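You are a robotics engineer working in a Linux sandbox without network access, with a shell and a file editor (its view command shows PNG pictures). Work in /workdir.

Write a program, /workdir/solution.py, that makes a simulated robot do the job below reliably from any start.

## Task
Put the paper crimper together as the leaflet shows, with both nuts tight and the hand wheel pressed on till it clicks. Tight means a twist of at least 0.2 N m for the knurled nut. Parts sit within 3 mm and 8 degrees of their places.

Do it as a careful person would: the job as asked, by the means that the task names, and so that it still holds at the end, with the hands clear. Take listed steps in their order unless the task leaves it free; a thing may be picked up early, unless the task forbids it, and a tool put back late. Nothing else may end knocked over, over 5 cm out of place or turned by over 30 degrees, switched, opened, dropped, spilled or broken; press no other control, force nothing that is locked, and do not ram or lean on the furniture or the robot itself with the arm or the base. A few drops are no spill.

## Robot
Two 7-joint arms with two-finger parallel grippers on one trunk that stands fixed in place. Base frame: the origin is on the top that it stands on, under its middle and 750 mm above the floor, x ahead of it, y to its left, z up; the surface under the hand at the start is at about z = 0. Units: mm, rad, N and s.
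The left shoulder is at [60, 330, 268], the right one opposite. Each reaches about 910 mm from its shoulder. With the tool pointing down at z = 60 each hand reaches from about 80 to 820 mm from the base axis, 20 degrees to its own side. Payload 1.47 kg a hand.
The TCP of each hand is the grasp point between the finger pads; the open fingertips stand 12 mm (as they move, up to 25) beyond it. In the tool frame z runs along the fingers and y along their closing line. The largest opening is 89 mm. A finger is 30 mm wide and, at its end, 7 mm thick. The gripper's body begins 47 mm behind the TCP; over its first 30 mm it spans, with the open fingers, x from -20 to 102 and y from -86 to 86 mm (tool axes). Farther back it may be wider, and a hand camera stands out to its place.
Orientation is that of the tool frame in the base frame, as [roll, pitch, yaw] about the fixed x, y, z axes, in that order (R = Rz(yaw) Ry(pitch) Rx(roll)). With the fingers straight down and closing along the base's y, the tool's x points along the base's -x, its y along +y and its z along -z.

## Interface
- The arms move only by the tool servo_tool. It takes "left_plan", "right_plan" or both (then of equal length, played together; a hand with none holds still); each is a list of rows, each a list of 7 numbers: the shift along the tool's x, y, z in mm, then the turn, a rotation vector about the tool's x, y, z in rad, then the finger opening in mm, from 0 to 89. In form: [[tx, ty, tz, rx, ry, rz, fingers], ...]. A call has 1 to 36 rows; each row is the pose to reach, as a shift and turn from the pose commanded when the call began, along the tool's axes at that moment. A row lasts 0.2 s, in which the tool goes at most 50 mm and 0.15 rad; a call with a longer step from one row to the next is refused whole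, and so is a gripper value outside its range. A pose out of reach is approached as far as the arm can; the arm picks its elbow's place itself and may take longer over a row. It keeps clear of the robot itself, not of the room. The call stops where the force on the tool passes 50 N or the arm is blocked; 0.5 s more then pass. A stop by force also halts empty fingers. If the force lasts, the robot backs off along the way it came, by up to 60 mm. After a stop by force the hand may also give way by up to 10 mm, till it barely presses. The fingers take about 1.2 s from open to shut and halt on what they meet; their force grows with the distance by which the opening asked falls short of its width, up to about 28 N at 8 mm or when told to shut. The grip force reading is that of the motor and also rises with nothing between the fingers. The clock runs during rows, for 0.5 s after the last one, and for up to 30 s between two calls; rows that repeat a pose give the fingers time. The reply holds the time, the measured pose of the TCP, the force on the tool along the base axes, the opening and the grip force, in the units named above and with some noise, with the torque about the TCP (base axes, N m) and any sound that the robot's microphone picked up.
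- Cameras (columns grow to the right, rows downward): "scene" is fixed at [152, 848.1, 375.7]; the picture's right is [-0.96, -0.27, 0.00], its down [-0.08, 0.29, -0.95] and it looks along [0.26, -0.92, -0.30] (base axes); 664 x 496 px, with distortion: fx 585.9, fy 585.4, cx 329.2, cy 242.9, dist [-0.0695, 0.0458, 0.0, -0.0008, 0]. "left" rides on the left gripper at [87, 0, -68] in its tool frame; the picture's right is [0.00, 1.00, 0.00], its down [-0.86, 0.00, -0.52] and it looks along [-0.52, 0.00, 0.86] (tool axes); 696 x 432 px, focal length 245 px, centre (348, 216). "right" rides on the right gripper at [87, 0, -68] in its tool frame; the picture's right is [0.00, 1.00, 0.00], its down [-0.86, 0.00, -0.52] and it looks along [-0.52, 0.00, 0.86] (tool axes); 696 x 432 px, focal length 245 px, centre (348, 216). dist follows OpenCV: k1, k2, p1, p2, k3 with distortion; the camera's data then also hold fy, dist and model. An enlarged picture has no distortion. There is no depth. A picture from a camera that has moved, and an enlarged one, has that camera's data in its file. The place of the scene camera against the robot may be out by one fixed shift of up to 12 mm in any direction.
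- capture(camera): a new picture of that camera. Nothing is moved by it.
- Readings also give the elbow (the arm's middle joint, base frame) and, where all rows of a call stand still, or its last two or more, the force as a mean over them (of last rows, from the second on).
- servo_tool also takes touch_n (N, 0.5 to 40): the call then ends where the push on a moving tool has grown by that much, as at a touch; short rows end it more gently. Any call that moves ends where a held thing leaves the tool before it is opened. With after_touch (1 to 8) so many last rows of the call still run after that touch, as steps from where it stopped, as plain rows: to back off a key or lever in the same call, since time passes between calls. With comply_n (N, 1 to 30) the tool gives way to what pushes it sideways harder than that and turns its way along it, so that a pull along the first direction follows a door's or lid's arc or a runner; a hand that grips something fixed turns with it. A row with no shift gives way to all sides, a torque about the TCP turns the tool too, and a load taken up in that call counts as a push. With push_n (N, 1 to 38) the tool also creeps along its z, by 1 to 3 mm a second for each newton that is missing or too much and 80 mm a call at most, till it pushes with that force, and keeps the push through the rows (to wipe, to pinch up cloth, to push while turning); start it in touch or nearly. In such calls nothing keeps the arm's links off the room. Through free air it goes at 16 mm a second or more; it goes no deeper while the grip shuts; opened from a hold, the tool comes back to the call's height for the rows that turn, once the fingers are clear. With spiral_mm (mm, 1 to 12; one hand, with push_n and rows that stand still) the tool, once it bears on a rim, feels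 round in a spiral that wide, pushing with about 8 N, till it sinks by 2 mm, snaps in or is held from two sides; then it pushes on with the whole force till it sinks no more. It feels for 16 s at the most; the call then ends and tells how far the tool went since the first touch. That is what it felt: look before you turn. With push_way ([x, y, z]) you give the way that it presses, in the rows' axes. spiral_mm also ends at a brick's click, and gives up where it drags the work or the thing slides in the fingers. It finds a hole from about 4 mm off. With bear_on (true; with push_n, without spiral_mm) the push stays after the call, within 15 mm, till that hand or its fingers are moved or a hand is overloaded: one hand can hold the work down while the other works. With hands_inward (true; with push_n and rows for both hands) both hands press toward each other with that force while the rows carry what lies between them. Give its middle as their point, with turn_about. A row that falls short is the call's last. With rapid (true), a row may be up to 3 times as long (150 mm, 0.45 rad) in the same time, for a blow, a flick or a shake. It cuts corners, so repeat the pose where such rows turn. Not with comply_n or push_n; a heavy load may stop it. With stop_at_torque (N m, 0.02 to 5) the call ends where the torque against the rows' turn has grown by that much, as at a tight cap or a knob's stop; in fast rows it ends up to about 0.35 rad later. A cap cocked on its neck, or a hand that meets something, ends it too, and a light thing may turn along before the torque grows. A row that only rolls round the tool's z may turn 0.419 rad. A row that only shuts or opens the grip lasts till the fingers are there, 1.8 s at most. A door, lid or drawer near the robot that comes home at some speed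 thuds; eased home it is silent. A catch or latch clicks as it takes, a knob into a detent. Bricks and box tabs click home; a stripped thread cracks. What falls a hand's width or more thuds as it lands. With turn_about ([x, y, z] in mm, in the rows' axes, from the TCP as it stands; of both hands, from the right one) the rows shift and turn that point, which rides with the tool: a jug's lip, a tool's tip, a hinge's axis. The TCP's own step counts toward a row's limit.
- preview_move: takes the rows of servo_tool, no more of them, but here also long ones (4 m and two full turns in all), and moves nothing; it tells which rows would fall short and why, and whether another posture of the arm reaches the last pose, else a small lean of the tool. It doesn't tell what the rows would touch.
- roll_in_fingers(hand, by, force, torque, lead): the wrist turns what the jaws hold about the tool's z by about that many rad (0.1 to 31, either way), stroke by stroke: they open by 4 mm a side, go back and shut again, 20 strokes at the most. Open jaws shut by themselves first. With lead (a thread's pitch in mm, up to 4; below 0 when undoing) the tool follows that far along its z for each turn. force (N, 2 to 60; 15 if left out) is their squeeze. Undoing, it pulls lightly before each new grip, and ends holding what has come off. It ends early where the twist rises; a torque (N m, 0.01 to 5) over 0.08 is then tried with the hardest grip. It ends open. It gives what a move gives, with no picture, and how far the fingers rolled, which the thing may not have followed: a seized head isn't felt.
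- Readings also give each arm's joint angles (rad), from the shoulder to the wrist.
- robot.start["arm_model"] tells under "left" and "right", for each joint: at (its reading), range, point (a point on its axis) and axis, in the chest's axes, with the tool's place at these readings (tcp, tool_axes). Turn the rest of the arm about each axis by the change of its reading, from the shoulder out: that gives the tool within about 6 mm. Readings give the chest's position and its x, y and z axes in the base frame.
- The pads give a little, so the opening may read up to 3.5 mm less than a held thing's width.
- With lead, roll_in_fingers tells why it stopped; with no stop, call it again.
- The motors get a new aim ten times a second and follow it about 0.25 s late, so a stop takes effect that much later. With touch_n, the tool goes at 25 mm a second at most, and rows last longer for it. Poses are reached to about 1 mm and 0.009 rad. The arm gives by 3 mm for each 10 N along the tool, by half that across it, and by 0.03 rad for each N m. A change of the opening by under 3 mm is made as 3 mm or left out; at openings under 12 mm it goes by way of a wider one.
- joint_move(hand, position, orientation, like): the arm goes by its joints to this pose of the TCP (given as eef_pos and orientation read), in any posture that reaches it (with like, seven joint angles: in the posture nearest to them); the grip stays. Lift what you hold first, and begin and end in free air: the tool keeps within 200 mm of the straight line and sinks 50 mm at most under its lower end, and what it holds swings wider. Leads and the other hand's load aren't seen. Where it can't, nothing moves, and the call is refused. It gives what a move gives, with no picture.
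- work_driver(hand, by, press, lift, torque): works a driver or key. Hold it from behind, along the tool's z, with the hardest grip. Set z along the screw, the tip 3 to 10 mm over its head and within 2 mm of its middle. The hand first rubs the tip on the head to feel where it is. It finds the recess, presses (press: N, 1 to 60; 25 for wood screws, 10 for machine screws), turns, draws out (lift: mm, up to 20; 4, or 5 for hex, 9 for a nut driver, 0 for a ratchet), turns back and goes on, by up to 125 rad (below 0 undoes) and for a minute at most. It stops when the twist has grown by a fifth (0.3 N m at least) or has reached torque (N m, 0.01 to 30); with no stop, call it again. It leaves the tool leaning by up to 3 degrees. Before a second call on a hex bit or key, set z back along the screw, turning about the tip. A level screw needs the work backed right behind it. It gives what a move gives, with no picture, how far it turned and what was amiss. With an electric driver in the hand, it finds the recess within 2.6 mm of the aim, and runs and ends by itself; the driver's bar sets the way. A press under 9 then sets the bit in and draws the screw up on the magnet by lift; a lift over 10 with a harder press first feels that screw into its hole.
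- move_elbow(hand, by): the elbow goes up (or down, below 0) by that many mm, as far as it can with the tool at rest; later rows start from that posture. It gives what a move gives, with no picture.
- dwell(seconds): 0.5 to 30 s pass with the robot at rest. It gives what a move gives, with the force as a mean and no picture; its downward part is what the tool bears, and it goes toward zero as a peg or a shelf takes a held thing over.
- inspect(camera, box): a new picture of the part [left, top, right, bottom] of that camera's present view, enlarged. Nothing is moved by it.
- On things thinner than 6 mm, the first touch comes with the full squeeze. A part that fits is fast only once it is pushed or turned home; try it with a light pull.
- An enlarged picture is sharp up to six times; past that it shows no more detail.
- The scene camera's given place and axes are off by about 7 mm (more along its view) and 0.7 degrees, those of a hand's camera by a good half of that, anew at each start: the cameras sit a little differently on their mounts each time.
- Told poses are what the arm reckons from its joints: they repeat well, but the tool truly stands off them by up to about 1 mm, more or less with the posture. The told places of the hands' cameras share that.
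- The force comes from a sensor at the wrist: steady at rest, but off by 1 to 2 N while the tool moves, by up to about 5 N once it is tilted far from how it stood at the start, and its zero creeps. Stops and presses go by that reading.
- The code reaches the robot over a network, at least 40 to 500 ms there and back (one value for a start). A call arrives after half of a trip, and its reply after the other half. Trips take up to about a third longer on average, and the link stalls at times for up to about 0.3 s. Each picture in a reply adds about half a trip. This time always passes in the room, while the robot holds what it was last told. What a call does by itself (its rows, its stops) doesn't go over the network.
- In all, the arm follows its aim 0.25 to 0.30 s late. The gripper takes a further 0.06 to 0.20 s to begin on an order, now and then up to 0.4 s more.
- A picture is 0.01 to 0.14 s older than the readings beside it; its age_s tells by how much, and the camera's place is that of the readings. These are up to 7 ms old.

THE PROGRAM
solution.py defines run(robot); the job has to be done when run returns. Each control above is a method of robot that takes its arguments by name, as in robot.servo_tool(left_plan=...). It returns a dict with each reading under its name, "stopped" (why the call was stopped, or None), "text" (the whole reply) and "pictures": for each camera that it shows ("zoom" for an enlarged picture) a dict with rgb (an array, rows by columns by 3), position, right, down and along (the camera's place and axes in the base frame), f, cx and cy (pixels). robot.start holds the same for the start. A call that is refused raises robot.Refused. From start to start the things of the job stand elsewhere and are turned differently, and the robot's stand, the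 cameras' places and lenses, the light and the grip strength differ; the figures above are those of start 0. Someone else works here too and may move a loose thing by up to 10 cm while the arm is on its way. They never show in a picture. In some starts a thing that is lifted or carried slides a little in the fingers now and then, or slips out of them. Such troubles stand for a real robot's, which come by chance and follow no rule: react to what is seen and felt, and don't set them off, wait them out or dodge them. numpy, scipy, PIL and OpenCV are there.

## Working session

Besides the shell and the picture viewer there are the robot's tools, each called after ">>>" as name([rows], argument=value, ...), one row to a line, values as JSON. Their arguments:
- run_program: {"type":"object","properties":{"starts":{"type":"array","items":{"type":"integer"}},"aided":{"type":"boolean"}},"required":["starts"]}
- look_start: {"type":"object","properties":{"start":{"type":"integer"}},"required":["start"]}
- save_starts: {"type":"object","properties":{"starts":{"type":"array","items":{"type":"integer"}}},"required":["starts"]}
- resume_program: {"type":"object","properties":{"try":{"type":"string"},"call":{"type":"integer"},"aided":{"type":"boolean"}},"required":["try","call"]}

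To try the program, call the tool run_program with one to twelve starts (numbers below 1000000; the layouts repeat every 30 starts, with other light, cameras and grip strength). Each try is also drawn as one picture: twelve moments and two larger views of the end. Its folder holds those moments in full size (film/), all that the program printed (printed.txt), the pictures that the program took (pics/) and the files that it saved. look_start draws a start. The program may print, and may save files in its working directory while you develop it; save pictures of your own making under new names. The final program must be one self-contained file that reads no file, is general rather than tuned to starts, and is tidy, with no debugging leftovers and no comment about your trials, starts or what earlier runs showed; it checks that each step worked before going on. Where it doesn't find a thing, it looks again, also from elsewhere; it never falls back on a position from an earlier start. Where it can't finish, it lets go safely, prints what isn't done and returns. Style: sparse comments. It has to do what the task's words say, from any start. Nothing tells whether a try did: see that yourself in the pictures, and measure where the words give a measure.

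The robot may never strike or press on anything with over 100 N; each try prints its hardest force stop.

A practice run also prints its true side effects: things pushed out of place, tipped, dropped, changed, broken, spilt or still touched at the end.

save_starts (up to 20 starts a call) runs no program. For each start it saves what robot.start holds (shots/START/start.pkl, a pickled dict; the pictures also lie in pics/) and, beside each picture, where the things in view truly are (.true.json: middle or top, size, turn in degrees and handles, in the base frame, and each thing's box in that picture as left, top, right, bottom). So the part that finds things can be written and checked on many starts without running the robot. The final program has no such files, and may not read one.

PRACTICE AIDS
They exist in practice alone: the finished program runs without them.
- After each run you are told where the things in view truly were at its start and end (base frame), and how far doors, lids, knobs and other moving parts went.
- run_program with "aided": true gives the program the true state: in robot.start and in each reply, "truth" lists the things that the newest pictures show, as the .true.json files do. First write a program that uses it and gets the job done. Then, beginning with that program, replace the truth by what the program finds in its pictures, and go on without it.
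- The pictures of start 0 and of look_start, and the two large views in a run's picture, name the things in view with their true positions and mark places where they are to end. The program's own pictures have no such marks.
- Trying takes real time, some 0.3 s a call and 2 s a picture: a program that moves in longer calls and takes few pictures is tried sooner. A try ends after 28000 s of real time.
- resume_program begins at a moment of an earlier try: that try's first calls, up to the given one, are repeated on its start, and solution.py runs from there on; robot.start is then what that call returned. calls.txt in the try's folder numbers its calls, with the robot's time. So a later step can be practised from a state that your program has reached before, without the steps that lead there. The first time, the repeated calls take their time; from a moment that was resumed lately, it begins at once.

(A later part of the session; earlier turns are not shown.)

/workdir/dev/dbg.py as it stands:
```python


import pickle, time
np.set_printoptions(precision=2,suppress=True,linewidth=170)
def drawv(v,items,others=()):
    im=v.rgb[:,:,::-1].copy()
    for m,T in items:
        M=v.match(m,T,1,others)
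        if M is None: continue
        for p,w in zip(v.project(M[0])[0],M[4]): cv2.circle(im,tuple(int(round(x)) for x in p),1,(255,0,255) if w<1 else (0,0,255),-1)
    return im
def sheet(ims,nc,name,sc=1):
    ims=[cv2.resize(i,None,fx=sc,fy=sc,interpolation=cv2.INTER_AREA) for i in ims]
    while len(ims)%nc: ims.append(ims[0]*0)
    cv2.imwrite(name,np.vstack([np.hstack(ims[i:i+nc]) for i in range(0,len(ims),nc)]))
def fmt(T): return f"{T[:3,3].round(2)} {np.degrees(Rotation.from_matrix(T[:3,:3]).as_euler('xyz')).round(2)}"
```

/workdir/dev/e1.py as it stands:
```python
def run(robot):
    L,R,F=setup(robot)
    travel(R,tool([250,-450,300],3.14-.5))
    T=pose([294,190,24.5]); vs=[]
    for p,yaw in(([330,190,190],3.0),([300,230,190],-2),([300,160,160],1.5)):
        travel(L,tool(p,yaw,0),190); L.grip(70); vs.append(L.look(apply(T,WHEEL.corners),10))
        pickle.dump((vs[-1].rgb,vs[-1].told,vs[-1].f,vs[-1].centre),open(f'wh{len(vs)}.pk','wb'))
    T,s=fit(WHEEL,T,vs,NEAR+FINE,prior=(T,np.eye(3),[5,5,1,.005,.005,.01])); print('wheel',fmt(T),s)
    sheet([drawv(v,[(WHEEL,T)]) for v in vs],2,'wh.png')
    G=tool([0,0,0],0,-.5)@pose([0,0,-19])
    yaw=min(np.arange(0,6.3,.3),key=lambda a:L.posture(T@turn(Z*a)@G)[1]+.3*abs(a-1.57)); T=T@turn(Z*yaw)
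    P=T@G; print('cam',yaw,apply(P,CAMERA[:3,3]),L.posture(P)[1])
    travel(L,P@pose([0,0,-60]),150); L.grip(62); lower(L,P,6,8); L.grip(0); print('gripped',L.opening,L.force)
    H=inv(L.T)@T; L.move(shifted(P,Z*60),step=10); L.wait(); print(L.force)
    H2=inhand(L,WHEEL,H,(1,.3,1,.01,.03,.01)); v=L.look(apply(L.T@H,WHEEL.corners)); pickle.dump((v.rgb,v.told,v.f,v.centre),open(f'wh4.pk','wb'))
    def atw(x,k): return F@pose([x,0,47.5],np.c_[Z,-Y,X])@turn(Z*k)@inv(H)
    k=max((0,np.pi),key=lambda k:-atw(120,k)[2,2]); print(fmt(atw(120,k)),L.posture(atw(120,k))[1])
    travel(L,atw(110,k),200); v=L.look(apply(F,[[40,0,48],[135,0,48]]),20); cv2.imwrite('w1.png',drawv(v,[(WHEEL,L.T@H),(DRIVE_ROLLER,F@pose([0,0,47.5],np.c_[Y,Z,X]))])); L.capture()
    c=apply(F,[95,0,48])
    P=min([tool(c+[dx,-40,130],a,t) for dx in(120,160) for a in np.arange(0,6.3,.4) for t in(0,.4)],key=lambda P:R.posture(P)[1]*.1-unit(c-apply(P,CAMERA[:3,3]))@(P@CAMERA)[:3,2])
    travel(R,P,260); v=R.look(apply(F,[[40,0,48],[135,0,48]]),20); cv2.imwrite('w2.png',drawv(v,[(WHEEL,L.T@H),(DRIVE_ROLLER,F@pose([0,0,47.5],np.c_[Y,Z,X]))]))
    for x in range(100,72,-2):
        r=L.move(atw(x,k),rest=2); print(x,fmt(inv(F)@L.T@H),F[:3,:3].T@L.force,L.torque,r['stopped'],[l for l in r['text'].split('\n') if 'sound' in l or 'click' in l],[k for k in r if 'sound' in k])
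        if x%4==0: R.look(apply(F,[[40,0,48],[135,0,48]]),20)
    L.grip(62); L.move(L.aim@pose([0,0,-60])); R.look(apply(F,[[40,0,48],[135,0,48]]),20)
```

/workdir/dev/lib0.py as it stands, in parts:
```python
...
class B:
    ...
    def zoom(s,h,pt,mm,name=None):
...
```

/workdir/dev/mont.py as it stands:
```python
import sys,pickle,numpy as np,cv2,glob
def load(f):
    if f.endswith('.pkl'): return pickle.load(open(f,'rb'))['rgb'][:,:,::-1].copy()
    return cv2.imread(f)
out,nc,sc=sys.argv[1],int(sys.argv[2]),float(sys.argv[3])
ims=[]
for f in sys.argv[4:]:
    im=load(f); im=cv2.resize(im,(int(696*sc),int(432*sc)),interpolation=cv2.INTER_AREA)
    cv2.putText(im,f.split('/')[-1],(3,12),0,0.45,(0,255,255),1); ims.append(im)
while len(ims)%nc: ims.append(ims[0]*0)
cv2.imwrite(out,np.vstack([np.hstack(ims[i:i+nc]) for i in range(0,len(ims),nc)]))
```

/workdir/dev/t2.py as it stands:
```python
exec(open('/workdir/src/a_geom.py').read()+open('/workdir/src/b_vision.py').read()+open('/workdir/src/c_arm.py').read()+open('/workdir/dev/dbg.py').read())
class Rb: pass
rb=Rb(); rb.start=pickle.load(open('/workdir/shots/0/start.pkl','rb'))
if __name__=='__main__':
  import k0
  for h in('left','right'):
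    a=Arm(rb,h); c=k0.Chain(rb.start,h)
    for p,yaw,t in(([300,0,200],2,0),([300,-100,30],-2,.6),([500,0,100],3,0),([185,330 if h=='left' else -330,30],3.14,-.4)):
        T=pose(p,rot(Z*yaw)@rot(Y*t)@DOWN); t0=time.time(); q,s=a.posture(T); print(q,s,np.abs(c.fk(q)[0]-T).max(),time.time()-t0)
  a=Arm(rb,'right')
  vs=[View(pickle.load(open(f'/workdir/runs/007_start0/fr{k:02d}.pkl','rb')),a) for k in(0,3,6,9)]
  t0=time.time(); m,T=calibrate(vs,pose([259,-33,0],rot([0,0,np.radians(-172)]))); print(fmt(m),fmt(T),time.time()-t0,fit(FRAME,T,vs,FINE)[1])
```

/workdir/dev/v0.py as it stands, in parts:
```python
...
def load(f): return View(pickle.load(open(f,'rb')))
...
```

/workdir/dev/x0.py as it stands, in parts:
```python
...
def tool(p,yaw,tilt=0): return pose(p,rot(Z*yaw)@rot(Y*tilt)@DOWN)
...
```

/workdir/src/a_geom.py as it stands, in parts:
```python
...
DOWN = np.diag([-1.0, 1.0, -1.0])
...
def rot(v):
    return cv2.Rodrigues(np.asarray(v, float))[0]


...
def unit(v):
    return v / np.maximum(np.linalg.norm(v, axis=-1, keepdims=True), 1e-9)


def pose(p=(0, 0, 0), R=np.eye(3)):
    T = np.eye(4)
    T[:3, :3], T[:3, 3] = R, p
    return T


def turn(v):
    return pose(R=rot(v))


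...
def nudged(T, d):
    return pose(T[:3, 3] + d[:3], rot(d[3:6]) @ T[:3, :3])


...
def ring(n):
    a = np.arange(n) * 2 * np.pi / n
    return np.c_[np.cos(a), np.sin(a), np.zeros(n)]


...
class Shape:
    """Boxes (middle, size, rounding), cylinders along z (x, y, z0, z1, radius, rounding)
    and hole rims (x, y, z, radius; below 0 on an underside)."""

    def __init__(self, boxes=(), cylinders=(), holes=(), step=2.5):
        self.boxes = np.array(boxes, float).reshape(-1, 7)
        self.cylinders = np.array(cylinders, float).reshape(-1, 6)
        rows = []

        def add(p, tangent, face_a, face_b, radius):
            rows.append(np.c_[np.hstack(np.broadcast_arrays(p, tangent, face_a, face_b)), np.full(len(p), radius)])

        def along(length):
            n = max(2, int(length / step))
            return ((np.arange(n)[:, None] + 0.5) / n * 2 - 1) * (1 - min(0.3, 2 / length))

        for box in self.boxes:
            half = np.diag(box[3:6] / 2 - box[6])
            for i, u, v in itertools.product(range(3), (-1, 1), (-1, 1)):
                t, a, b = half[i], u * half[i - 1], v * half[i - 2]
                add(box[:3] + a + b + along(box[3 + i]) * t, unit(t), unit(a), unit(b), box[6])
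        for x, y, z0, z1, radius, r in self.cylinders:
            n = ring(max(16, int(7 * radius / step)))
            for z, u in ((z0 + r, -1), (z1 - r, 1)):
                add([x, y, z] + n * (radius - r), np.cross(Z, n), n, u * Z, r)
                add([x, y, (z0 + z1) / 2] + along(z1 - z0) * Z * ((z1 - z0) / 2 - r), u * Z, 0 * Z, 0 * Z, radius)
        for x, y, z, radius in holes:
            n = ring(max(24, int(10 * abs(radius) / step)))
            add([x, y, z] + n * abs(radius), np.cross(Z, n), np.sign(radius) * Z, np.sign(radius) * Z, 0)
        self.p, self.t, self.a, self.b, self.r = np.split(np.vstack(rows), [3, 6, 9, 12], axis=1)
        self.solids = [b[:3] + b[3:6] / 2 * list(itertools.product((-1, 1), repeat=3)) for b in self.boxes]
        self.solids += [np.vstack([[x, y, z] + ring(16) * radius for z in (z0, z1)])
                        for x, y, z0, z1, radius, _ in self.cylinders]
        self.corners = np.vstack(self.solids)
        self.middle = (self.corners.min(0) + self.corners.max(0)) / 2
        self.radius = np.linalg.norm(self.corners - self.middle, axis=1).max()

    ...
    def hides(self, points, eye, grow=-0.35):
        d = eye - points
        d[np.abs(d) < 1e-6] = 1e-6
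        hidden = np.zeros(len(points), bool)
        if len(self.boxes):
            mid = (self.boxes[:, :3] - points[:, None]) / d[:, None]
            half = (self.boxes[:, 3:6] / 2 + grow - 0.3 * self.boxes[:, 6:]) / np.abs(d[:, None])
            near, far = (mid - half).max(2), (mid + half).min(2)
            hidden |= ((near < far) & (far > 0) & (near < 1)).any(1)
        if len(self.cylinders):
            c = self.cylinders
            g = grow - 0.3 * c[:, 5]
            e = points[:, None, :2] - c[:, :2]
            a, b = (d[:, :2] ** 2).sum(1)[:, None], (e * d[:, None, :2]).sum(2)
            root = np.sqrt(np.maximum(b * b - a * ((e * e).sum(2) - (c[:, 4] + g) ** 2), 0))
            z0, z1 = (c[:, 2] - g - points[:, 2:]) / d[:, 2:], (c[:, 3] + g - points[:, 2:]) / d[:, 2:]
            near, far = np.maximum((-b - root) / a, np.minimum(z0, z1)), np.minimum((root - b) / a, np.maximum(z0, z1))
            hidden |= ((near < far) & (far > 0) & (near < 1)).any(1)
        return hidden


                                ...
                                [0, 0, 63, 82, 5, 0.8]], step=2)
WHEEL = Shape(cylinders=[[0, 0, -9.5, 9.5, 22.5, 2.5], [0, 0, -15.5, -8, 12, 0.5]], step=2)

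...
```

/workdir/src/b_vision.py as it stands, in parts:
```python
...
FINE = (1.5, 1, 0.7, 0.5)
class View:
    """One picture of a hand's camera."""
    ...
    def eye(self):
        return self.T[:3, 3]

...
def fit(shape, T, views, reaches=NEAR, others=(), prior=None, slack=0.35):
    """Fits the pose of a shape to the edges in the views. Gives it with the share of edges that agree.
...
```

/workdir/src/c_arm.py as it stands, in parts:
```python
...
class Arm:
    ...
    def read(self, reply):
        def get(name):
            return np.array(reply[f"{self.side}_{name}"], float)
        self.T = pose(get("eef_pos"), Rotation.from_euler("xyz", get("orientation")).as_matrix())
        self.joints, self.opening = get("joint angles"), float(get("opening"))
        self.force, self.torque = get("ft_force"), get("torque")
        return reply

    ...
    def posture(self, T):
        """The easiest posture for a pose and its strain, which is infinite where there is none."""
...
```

```bash
cd /workdir; head -12 runs/017_start2/printed.txt; cd runs/017_start2; python ../../dev/mont.py ../../pics/m1.png 3 0.66 wh.png see01.png w1.png w2.png $(ls pics/*zoom.png | tail -8)
```

```text
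wheel [295.33 188.96  23.79] [-0.    0.   -0.01] 0.3685601851437734
cam 1.5 [287.    71.79  58.19] 0.009913718797297228
lower None [0.01 0.13 0.14] [-0.9 -0.1  1. ] [-0.02 -0.09 -0.04]
gripped 44.4 [-0.7 -0.1  1. ]
[-0.8  0.1  0.2]
in hand [-1.4   0.87 -0.03  0.   -0.   -0.  ] 0.63
[205.47 132.27  56.47] [179.63 -61.18 -81.12] inf
Traceback (most recent call last):
Traceback (most recent call last):
  File "/workdir/runs/017_start2/../../dev/mont.py", line 8, in <module>
    im=load(f); im=cv2.resize(im,(int(696*sc),int(432*sc)),interpolation=cv2.INTER_AREA)
                   ~~~~~~~~~~^^^^^^^^^^^^^^^^^^^^^^^^^^^^^^^^^^^^^^^^^^^^^^^^^^^^^^^^^^^
cv2.error: OpenCV(4.12.0) /io/opencv/modules/imgproc/src/resize.cpp:4208: error: (-215:Assertion failed) !ssize.empty() in function 'resize'
```

View /workdir/pics/m1.png

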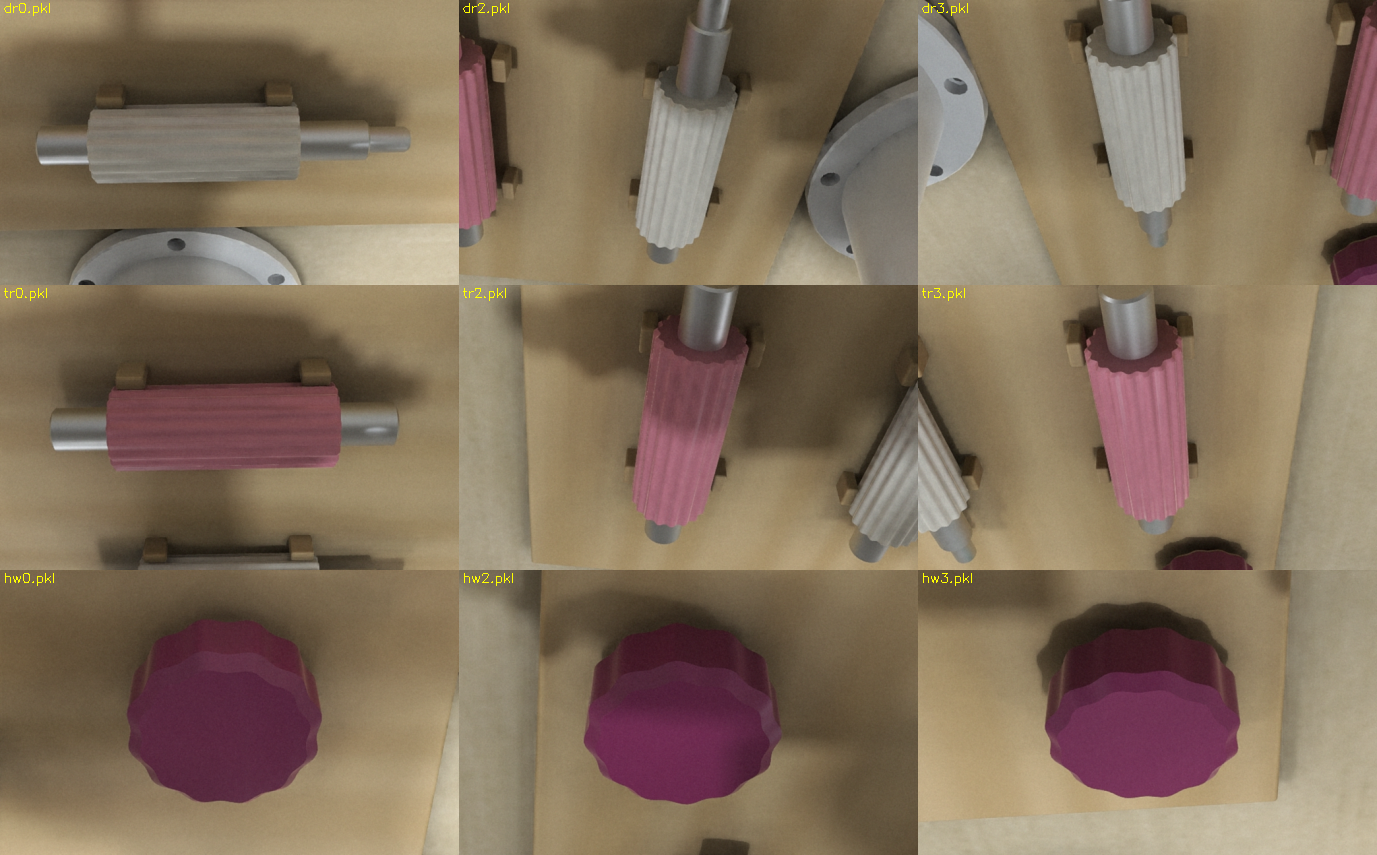

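```bash
cd /workdir; cat > dev/t6.py <<'E'
exec(open('dev/t2.py').read().split("if __name__")[0])
TR=pickle.load(open('truth.pkl','rb'))
arms=[Arm(rb,h) for h in('left','right')]
print('tilt at place (camera in: +, camera out: -); for each stub way: L | R')
ts=(60,45,30,15,-15,-30,-45,-60)
print(ts)
for s in range(30):
    f=[t for t in TR[s] if t['name']=='crimper frame']
    if not f: continue
    f=f[0]; line=f"{s:2d} {f['centre'][0]:4.0f} {f['centre'][1]:4.0f}"
    for k in(0,180):
        yaw=(f['yaw']+k+180)%360-180
        F=pose([*f['centre'][:2],0],rot(Z*np.radians(yaw))); line+=f"  {yaw:5.0f} "
        for a in arms:
            for t in ts:
                R=rot(Y*np.radians(abs(t)))@rot(Z*(0 if t>0 else np.pi))@DOWN
                st=min(max(a.posture(F@pose([x,0,48])@turn(X*r)@pose(R=R)@pose([0,0,-19]))[1] for x in(85,110)) for r in(0,.4,-.4))
                line+='.' if st==np.inf else str(min(9,int(st*3)))
            line+=' '
    print(line)
E
python dev/t6.py
```

```text
tilt at place (camera in: +, camera out: -); for each stub way: L | R
(60, 45, 30, 15, -15, -30, -45, -60)
 0  259  -33   -172 10000001 00000000       8 31100012 31000013 
 1  228  -21     40 10000001 53100124    -140 21000012 33200233 
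 2  225   -3     98 53200234 42100124     -82 .321013. 10000001 
 3  280   13    103 22100124 42100124     -77 .321013. 10000001 
 4  315   27    -77 .321013. 10000001     103 11000011 .310012. 
 5  260  -38    -26 .310013. 10000001     154 11000011 10000001 
 6  259   -7    -74 .421013. 10000001     106 ..2002.. 32100123 
 7  295    4   -107 42100123 .210014.      73 10000001 .521124. 
 8  299  -14   -108 42100124 .210013.      72 10000001 .421013. 
 9  257   -3   -165 10000001 10000001      15 21000012 42100123 
10  260  -27    -96 .310013. 21100112      84 10000001 62100124 
11  299   -5   -121 32100112 ..3114..      59 10000001 ..21124. 
12  231   -8    -98 62100124 33200234      82 10000001 .310012. 
13  215  -19    167 10000001 10000001     -13 32100113 11000011 
14  303   37   -171 10000001 10000001       9 31000012 .321113. 
15  229  -22    148 30000001 10000001     -32 .310012. 10000001 
16  305    9   -103 42100123 31000015      77 10000001 .621124. 
17  295  -21   -156 11000011 51000013      24 21000012 .310013. 
18  242  -22    -92 .310013. 11000112      88 10000001 42100124 
19  248    7   -169 10000001 10000001      11 21000012 32100123 
20  219  -27     55 10000001 .3100124    -125 32100113 ...33... 
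21  206   -8     66 00000000 .311012.    -114 32100123 ...33... 
22  308    4    -85 .320013. 10000001      95 10000001 .310012. 
23  218    4    -18 32100123 11000011     162 00000000 10000001 
24  263  -43   -177 10000001 00000000       3 32100123 31000012 
25  295    1   -115 32100113 ..2002..      65 10000001 .621124. 
26  233   -2    -79 .321013. 10000000     101 6320024. 42100123 
27  210  -33    179 10000001 10000000      -1 21000012 21000012 
28  217    4   -162 10000001 00000000      18 11000011 32100123 
29  300    2     69 10000001 .631124.    -111 32100123 ..1001.. 
```

```bash
cd /workdir; python - <<'E'
s=open('dev/e1.py').read()
s=s.replace("G=tool([0,0,0],0,-.5)@pose([0,0,-19])","G=tool([0,0,0],0,.95)@pose([0,0,-20])")
s=s.replace("+.3*abs(a-1.57))","+.3*abs(a-0))")
s=s.replace("k=max((0,np.pi),key=lambda k:-atw(120,k)[2,2]); print","k=max((0,np.pi),key=lambda k:-atw(120,k)[2,2]); k=min((k,k+.3,k-.3),key=lambda k:L.posture(atw(110,k))[1]); print")
open('dev/e1.py','w').write(s)
E
sh dev/mk
```

```text
(no output)
```

>>> resume_program(try="runs/013_start2", call=330)

```text
start 2: the program ran to its end; ended at 505 s after 52 calls; force stops 0; side effects: none; picture: runs/018_start2/film.png
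truly, at the start (base frame, mm): crimper frame middle [225.0, -3.0, 70.0], turned 98.0 degrees; bearing block middle [335.0, -212.0, 22.0], turned 141.0 degrees; pressure block middle [292.0, -144.0, 22.0], turned -64.0 degrees; bearing block middle [358.0, -419.0, 22.0], turned 160.0 degrees; pressure block middle [285.0, -375.0, 22.0], turned -149.0 degrees; drive roller middle [184.0, 304.0, 23.0], turned 179.0 degrees; top roller middle [274.0, 313.0, 23.0], turned 179.0 degrees; bridge plate middle [189.0, -227.0, 23.0], turned 160.0 degrees; knurled nut middle [186.0, -371.0, 19.0], turned -8.0 degrees; knurled nut middle [189.0, -420.0, 19.0], turned 166.0 degrees; hand wheel middle [293.0, 190.0, 22.0], turned -19.0 degrees; glue nozzle middle [480.0, -345.0, 169.0], turned to 120.0 degrees (shut 0.0, open 120.0); glue bottle collar middle [480.0, -345.0, 150.0], turned -128.0 degrees; wide three-petal cone middle [432.0, 96.0, 18.0], its own corners [[397.0, 130.0, 16.0], [405.0, 57.0, 9.0], [423.0, 57.0, 30.0], [458.0, 102.0, 3.0]], 49% lying open; leaflet middle [668.0, 180.0, 133.0], turned -90.0 degrees; narrow three-petal cone middle [429.0, 14.0, 27.0], its own corners [[403.0, 43.0, 2.0], [417.0, -24.0, 2.0], [454.0, -14.0, 2.0], [460.0, 41.0, 1.0]], 67% lying open
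truly, at the end (base frame, mm): crimper frame middle [227.0, -18.0, 70.0], turned 98.0 degrees; bearing block middle [235.0, -68.0, 27.0], turned 98.0 degrees; pressure block middle [235.0, -67.0, 97.0], turned -82.0 degrees; bearing block middle [220.0, 32.0, 27.0], turned -81.0 degrees; pressure block middle [220.0, 32.0, 97.0], turned -82.0 degrees; drive roller middle [227.0, -9.0, 48.0], turned -172.0 degrees; top roller middle [227.0, -16.0, 76.0], turned -172.0 degrees; bridge plate middle [227.0, -17.0, 125.0], turned -82.0 degrees; knurled nut middle [186.0, -371.0, 19.0], turned -8.0 degrees; knurled nut middle [189.0, -420.0, 19.0], turned 166.0 degrees; hand wheel middle [183.0, 92.0, 13.0], turned 162.0 degrees; paper snip middle [201.0, 90.0, 0.0], its own corners [[199.0, 91.0, 0.0], [202.0, 88.0, 0.0], [204.0, 90.0, 0.0], [201.0, 93.0, 0.0]], 100% lying open; narrow three-petal cone middle [429.0, 14.0, 27.0], its own corners [[403.0, 43.0, 2.0], [417.0, -24.0, 2.0], [454.0, -14.0, 2.0], [460.0, 41.0, 1.0]], 67% lying open; wide three-petal cone middle [432.0, 96.0, 18.0], its own corners [[397.0, 130.0, 16.0], [405.0, 57.0, 9.0], [423.0, 57.0, 30.0], [458.0, 102.0, 3.0]], 49% lying open; parts board middle [228.0, 279.0, 10.0], turned -91.0 degrees; flattened three-petal cone middle [509.0, 186.0, 12.0], its own corners [[501.0, 207.0, 1.0], [474.0, 158.0, 0.0], [560.0, 142.0, 5.0], [505.0, 208.0, 3.0]], 62% lying open
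truly, parts that move: glue nozzle turns from 0 (shut) to 120 (open) degrees: 120 at the start, 120 to 120 on the way, 120 at the end
wheel [295.32 189.    23.85] [ 0.   -0.   -0.01] 0.3686737639809081
cam 0.0 [316.12 188.99 145.19] 0.42139869418437575
lower None [0.32 0.31 0.51] [-0.4 -0.1  0. ] [0.01 0.01 0.04]
gripped 45.2 [-0.3 -0.4  0.3]
[-0.7 -0.5 -0.3]
in hand [1.22 1.08 0.45 0.   0.   0.  ] 0.38
[211.19 128.39  63.25] [-159.22   33.83  110.28] 1.335044377676926
100 [100.07   0.5   47.65] [-89.95 -72.76 -90.01] [-0.27 -0.47 -0.8 ] [-0.03  0.06 -0.05] None [] []
98 [97.96 -0.1  47.55] [-89.95 -72.76 -90.01] [-0.27 -0.47 -0.8 ] [-0.05  0.07 -0.04] None [] []
96 [96.12  0.48 47.45] [-89.95 -72.76 -90.01] [-0.14 -0.28 -0.5 ] [-0.02  0.02 -0.02] None [] []
94 [95.08 -0.16 47.2 ] [-89.16 -72.76 -90.79] [5.63 0.48 0.2 ] [ 0.04  0.03 -0.04] None [] []
92 [95.03 -0.14 47.07] [-88.6  -72.72 -91.33] [12.63 -0.04  2.4 ] [ 0.07  0.03 -0.07] None [] []
90 [95.03  0.02 46.42] [-87.66 -72.65 -92.33] [20.83  0.77  4.  ] [ 0.14  0.09 -0.15] None [] []
88 [93.33 -0.09 46.2 ] [-87.33 -72.58 -92.74] [20.55  0.21  1.9 ] [ 0.13  0.11 -0.17] None [] []
86 [91.65  0.15 46.1 ] [-87.33 -72.58 -92.74] [20.58 -0.3   2.1 ] [ 0.17  0.12 -0.17] None [] []
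84 [89.4   0.46 45.87] [-86.92 -72.59 -93.04] [18.88 -0.15 -0.5 ] [ 0.22  0.11 -0.18] None [] []
82 [86.93  0.4  45.49] [-87.29 -72.62 -92.63] [17.89 -0.01  0.1 ] [ 0.21  0.1  -0.18] None [] []
80 [85.93  0.97 45.58] [-86.96 -72.55 -92.92] [19.32 -0.62 -0.4 ] [ 0.23  0.11 -0.15] None [] []
78 [83.46  0.65 45.38] [-86.96 -72.55 -93.03] [19.98 -0.21  0.1 ] [ 0.23  0.08 -0.15] None [] []
76 [80.62  0.73 45.79] [-87.25 -72.67 -92.75] [16.47 -0.71 -0.6 ] [ 0.2   0.12 -0.17] None [] []
74 [78.89  0.7  45.19] [-87.29 -72.62 -92.75] [17.65 -0.27 -0.5 ] [ 0.19  0.1  -0.15] None [] []
```

```bash
cd /workdir; cd runs/018_start2; python ../../dev/mont.py ../../pics/m1.png 3 0.66 wh.png see01.png w1.png w2.png $(ls pics/*zoom.png | tail -8)
```

```text
(no output)
```

View /workdir/pics/m1.png

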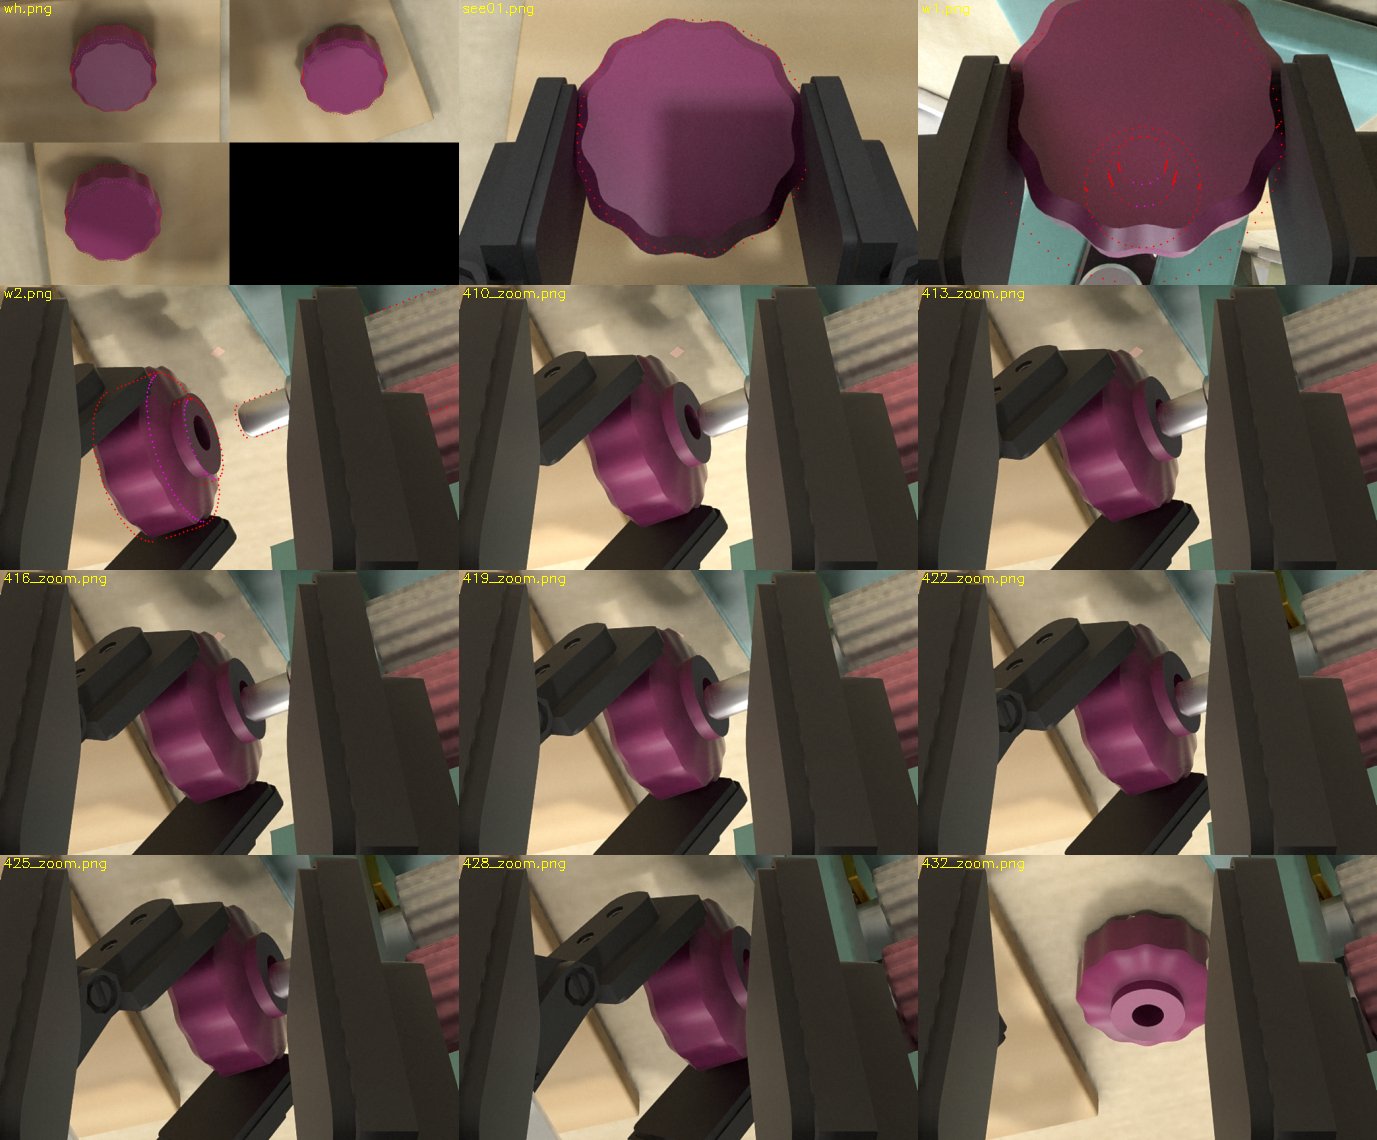

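```bash
cd /workdir; cat runs/018_start2/pics/432_zoom.json; ls runs/018_start2/pics | head -20; python - <<'E'
import cv2,numpy as np
a=cv2.imread('runs/018_start2/see01.png'); 
import glob
fs=sorted(glob.glob('runs/018_start2/pics/*zoom.png')); print(fs)
ims=[cv2.imread(f) for f in (fs[4],fs[6])]
b=cv2.resize(cv2.imread(fs[-1])[60:320,220:480],(696,696),interpolation=cv2.INTER_CUBIC)
c=cv2.resize(cv2.imread(fs[6])[100:400,130:430],(696,696),interpolation=cv2.INTER_CUBIC)
cv2.imwrite('pics/m1.png',np.vstack([np.hstack([ims[0],cv2.imread(fs[2])]),np.hstack([b,c])]))
E
```

```text
{"position": [412.8, 21.0, 245.1], "right": [-0.338, -0.9411, -0.0043], "down": [-0.8049, 0.2867, 0.5196], "along": [-0.4878, 0.1791, -0.8544], "f": 1470.0, "cx": 300.0, "cy": -192.0, "age_s": 0.042}378_zoom.json
378_zoom.png
382_zoom.json
382_zoom.png
385_zoom.json
385_zoom.png
389_zoom.json
389_zoom.png
398_zoom.json
398_zoom.png
399_zoom.json
399_zoom.png
403_zoom.json
403_zoom.png
404_left.json
404_left.png
407_zoom.json
407_zoom.png
410_zoom.json
410_zoom.png
['runs/018_start2/pics/378_zoom.png', 'runs/018_start2/pics/382_zoom.png', 'runs/018_start2/pics/385_zoom.png', 'runs/018_start2/pics/389_zoom.png', 'runs/018_start2/pics/398_zoom.png', 'runs/018_start2/pics/399_zoom.png', 'runs/018_start2/pics/403_zoom.png', 'runs/018_start2/pics/407_zoom.png', 'runs/018_start2/pics/410_zoom.png', 'runs/018_start2/pics/413_zoom.png', 'runs/018_start2/pics/416_zoom.png', 'runs/018_start2/pics/419_zoom.png', 'runs/018_start2/pics/422_zoom.png', 'runs/018_start2/pics/425_zoom.png', 'runs/018_start2/pics/428_zoom.png', 'runs/018_start2/pics/432_zoom.png']
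```

View /workdir/pics/m1.png

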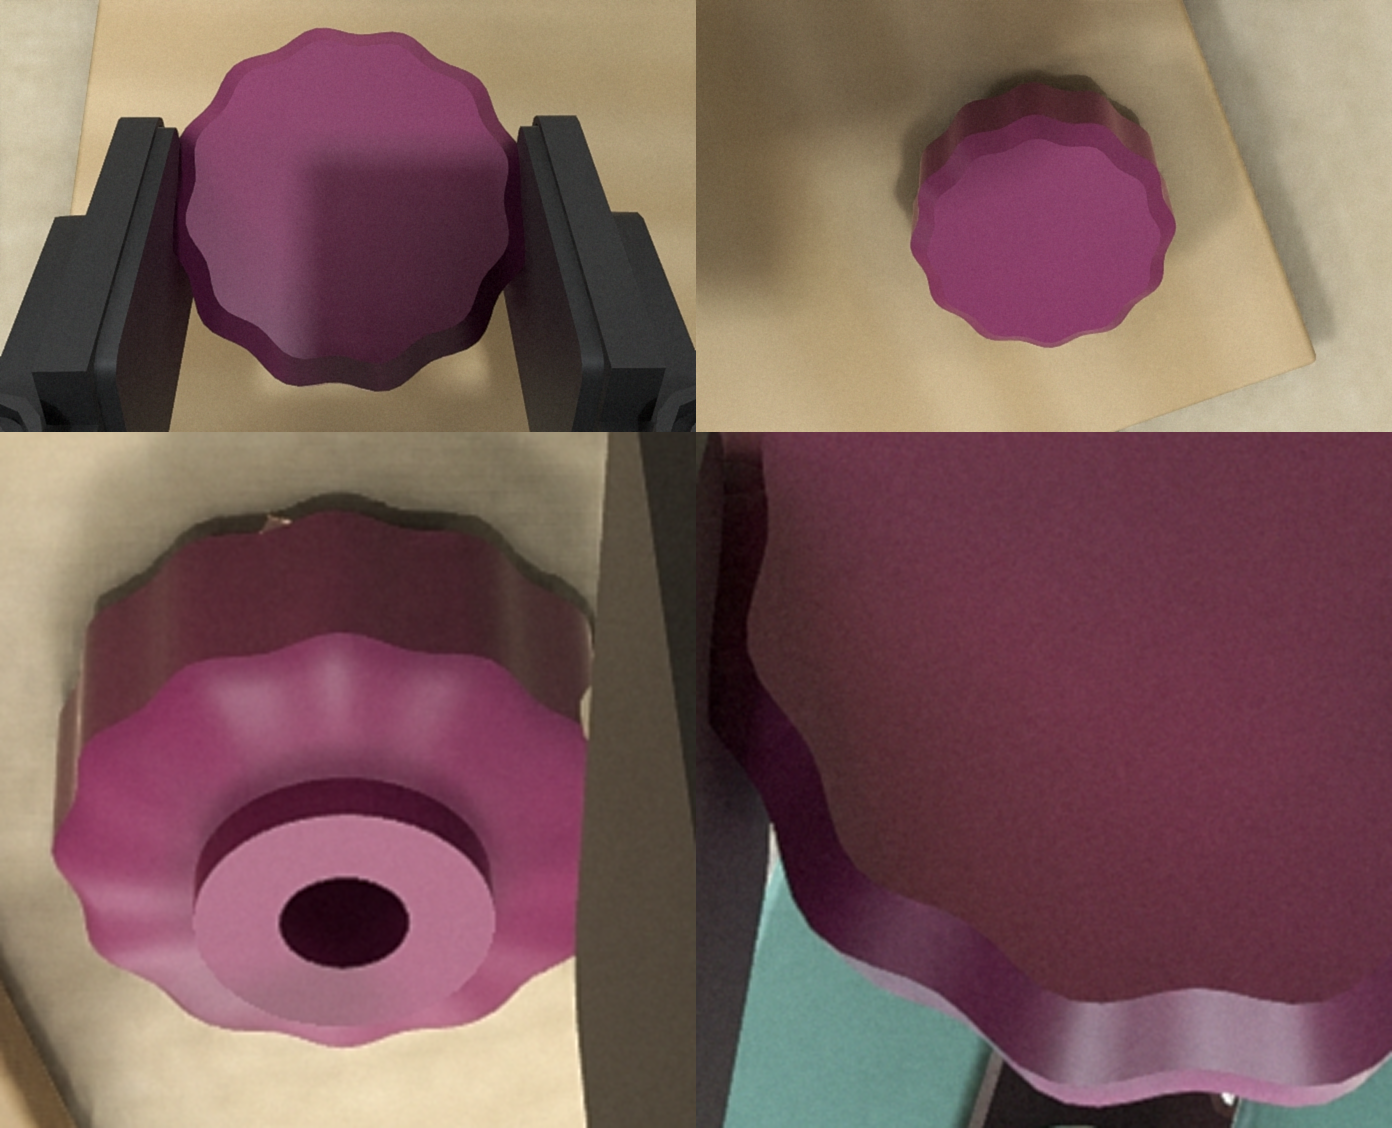

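```bash
cd /workdir; python - <<'E'
s=open('src/a_geom.py').read()
s=s.replace('''    """Boxes (middle, size, rounding), cylinders along z (x, y, z0, z1, radius, rounding)
    and hole rims (x, y, z, radius; below 0 on an underside)."""''','''    """Boxes (middle, size, rounding), cylinders along z (x, y, z0, z1, radius, rounding, height of 12 lobes)
    and hole rims (x, y, z, radius; below 0 on an underside)."""''')
s=s.replace("self.cylinders = np.array(cylinders, float).reshape(-1, 6)","self.cylinders = np.array([[*c, 0][:7] for c in cylinders], float).reshape(-1, 7)")
s=s.replace('''        for x, y, z0, z1, radius, r in self.cylinders:
            n = ring(max(16, int(7 * radius / step)))
            for z, u in ((z0 + r, -1), (z1 - r, 1)):
                add([x, y, z] + n * (radius - r), np.cross(Z, n), n, u * Z, r)
                add([x, y, (z0 + z1) / 2] + along(z1 - z0) * Z * ((z1 - z0) / 2 - r), u * Z, 0 * Z, 0 * Z, radius)
''','''        for x, y, z0, z1, radius, r, lobe in self.cylinders:
            n = ring(max(16, int(7 * radius / step)))
            rim = n * (radius - r + lobe * np.cos(12 * np.arctan2(n[:, 1:2], n[:, :1])))
            for z, u in ((z0 + r, -1), (z1 - r, 1)):
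                add([x, y, z] + rim, unit(np.roll(rim, -1, 0) - np.roll(rim, 1, 0)), n, u * Z, r)
                if not lobe:
                    add([x, y, (z0 + z1) / 2] + along(z1 - z0) * Z * ((z1 - z0) / 2 - r), u * Z, 0 * Z, 0 * Z, radius)
''')
s=s.replace("for x, y, z0, z1, radius, _ in self.cylinders]","for x, y, z0, z1, radius, *_ in self.cylinders]")
s=s.replace("(c[:, 4] + g) ** 2)","(c[:, 4] - c[:, 6] + g) ** 2)")
s=s.replace("WHEEL = Shape(cylinders=[[0, 0, -9.5, 9.5, 22.5, 2.5], [0, 0, -15.5, -8, 12, 0.5]], step=2)","""WHEEL = Shape(cylinders=[[0, 0, -7, 7, 22.2, 0, 0.8], [0, 0, 5, 9.5, 19.8, 0, 0.7], [0, 0, -15.5, -5, 12, 0]],
              holes=[[0, 0, -15.5, -5.2]], step=1.2)""")
open('src/a_geom.py','w').write(s)
E
cat > dev/t7.py <<'E'
exec(open('dev/t2.py').read().split("if __name__")[0])
import json
from scipy.optimize import minimize
L,R=Arm(rb,'left'),Arm(rb,'right')
L.mount=nudged(np.eye(4),np.array([-0.3543, 0.405, -2.289, -0.0028, 0.0094, 0.0018])); R.mount=nudged(np.eye(4),np.array([2.2, -0.5459, -2.6299, 0.0036, -0.001, 0.001]))
def ld(f,a,op):
    a.opening=op; d=json.load(open(f+'.json')); d['rgb']=cv2.imread(f+'.png')[:,:,::-1].copy(); return View(d,a)
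D='runs/018_start2/pics/'
def wheel(p): return Shape(cylinders=[[0,0,p[0],p[1],p[2],0,p[3]],[0,0,5,9.5,p[4],0,p[5]],[0,0,-15.5,-5,p[6],0]],holes=[[0,0,-15.5,-p[7]]],step=1.2)
p=np.array([-7,7,22.2,.8,19.8,.7,12,5.2])
def best(sh,T,vs):
    return max((fit(sh,T@turn(Z*a),vs,(2,2,1.2,.8,.5)) for a in np.arange(4)*np.pi/24),key=lambda x:x[1])
v1=[ld(D+f'{n}_zoom',L,70) for n in(378,382,385)]; v2=[ld(D+'432_zoom',R,28)]
T1,s=best(wheel(p),pose([294.5,189.5,24]),v1); print(fmt(T1),s)
T2,s=max((best(wheel(p),pose([183+dx,92+dy,10],rot(X*np.pi)),v2) for dx in(-1,1) for dy in(-1,1)),key=lambda x:x[1]); print(fmt(T2),s)
def sc(p): sh=wheel(p); return fit(sh,T1,v1,(1,.5),slack=.25)[1]+.5*fit(sh,T2,v2,(1,.5),slack=.25)[1]
cur=sc(p)
for st in(.6,.3,.15,.08):
    for it in range(3):
      for i in range(8):
        for d in(st,-st):
            q=p.copy(); q[i]+=d*(.4 if i in(3,5) else 1); s=sc(q)
            if s>cur: cur,p=s,q
    T1=fit(wheel(p),T1,v1,FINE)[0]; T2=fit(wheel(p),T2,v2,FINE)[0]; print(p,cur,fmt(T1),fmt(T2))
sh=wheel(p); sheet([drawv(v,[(sh,T1)]) for v in v1]+[drawv(v2[0],[(sh,T2)])],2,'pics/m1.png')
E
python dev/t7.py
```

```text
[295.05 189.03  24.3 ] [-0.14  1.63 10.56] 0.3873558573482116
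[187.96  90.18  15.95] [-179.67    0.97  -18.55] 0.6876931868565006
[-7.6   6.4  22.8   0.56 19.8   0.46 12.    5.2 ] 0.9667438663680407 [295.13 189.07  24.06] [-0.27  1.   10.58] [184.71  91.08  12.17] [-179.94   -0.04  -18.55]
[-7.6   6.4  23.1   0.68 20.1   0.58 12.    5.2 ] 1.1075685800074218 [295.   188.98  23.62] [ 0.24 -0.22 10.63] [182.91  91.57  10.42] [179.88  -0.22 -18.41]
[-7.6   6.4  23.1   0.62 20.1   0.52 12.    5.2 ] 1.110759149248358 [295.   188.98  23.62] [ 0.25 -0.2  10.63] [182.88  91.57  10.39] [179.86  -0.2  -18.39]
[-7.6   6.4  23.02  0.65 20.02  0.55 12.    5.12] 1.1313721706088156 [295.03 188.99  23.7 ] [ 0.12  0.1  10.63] [183.48  91.4   10.99] [179.89  -0.17 -18.43]
```

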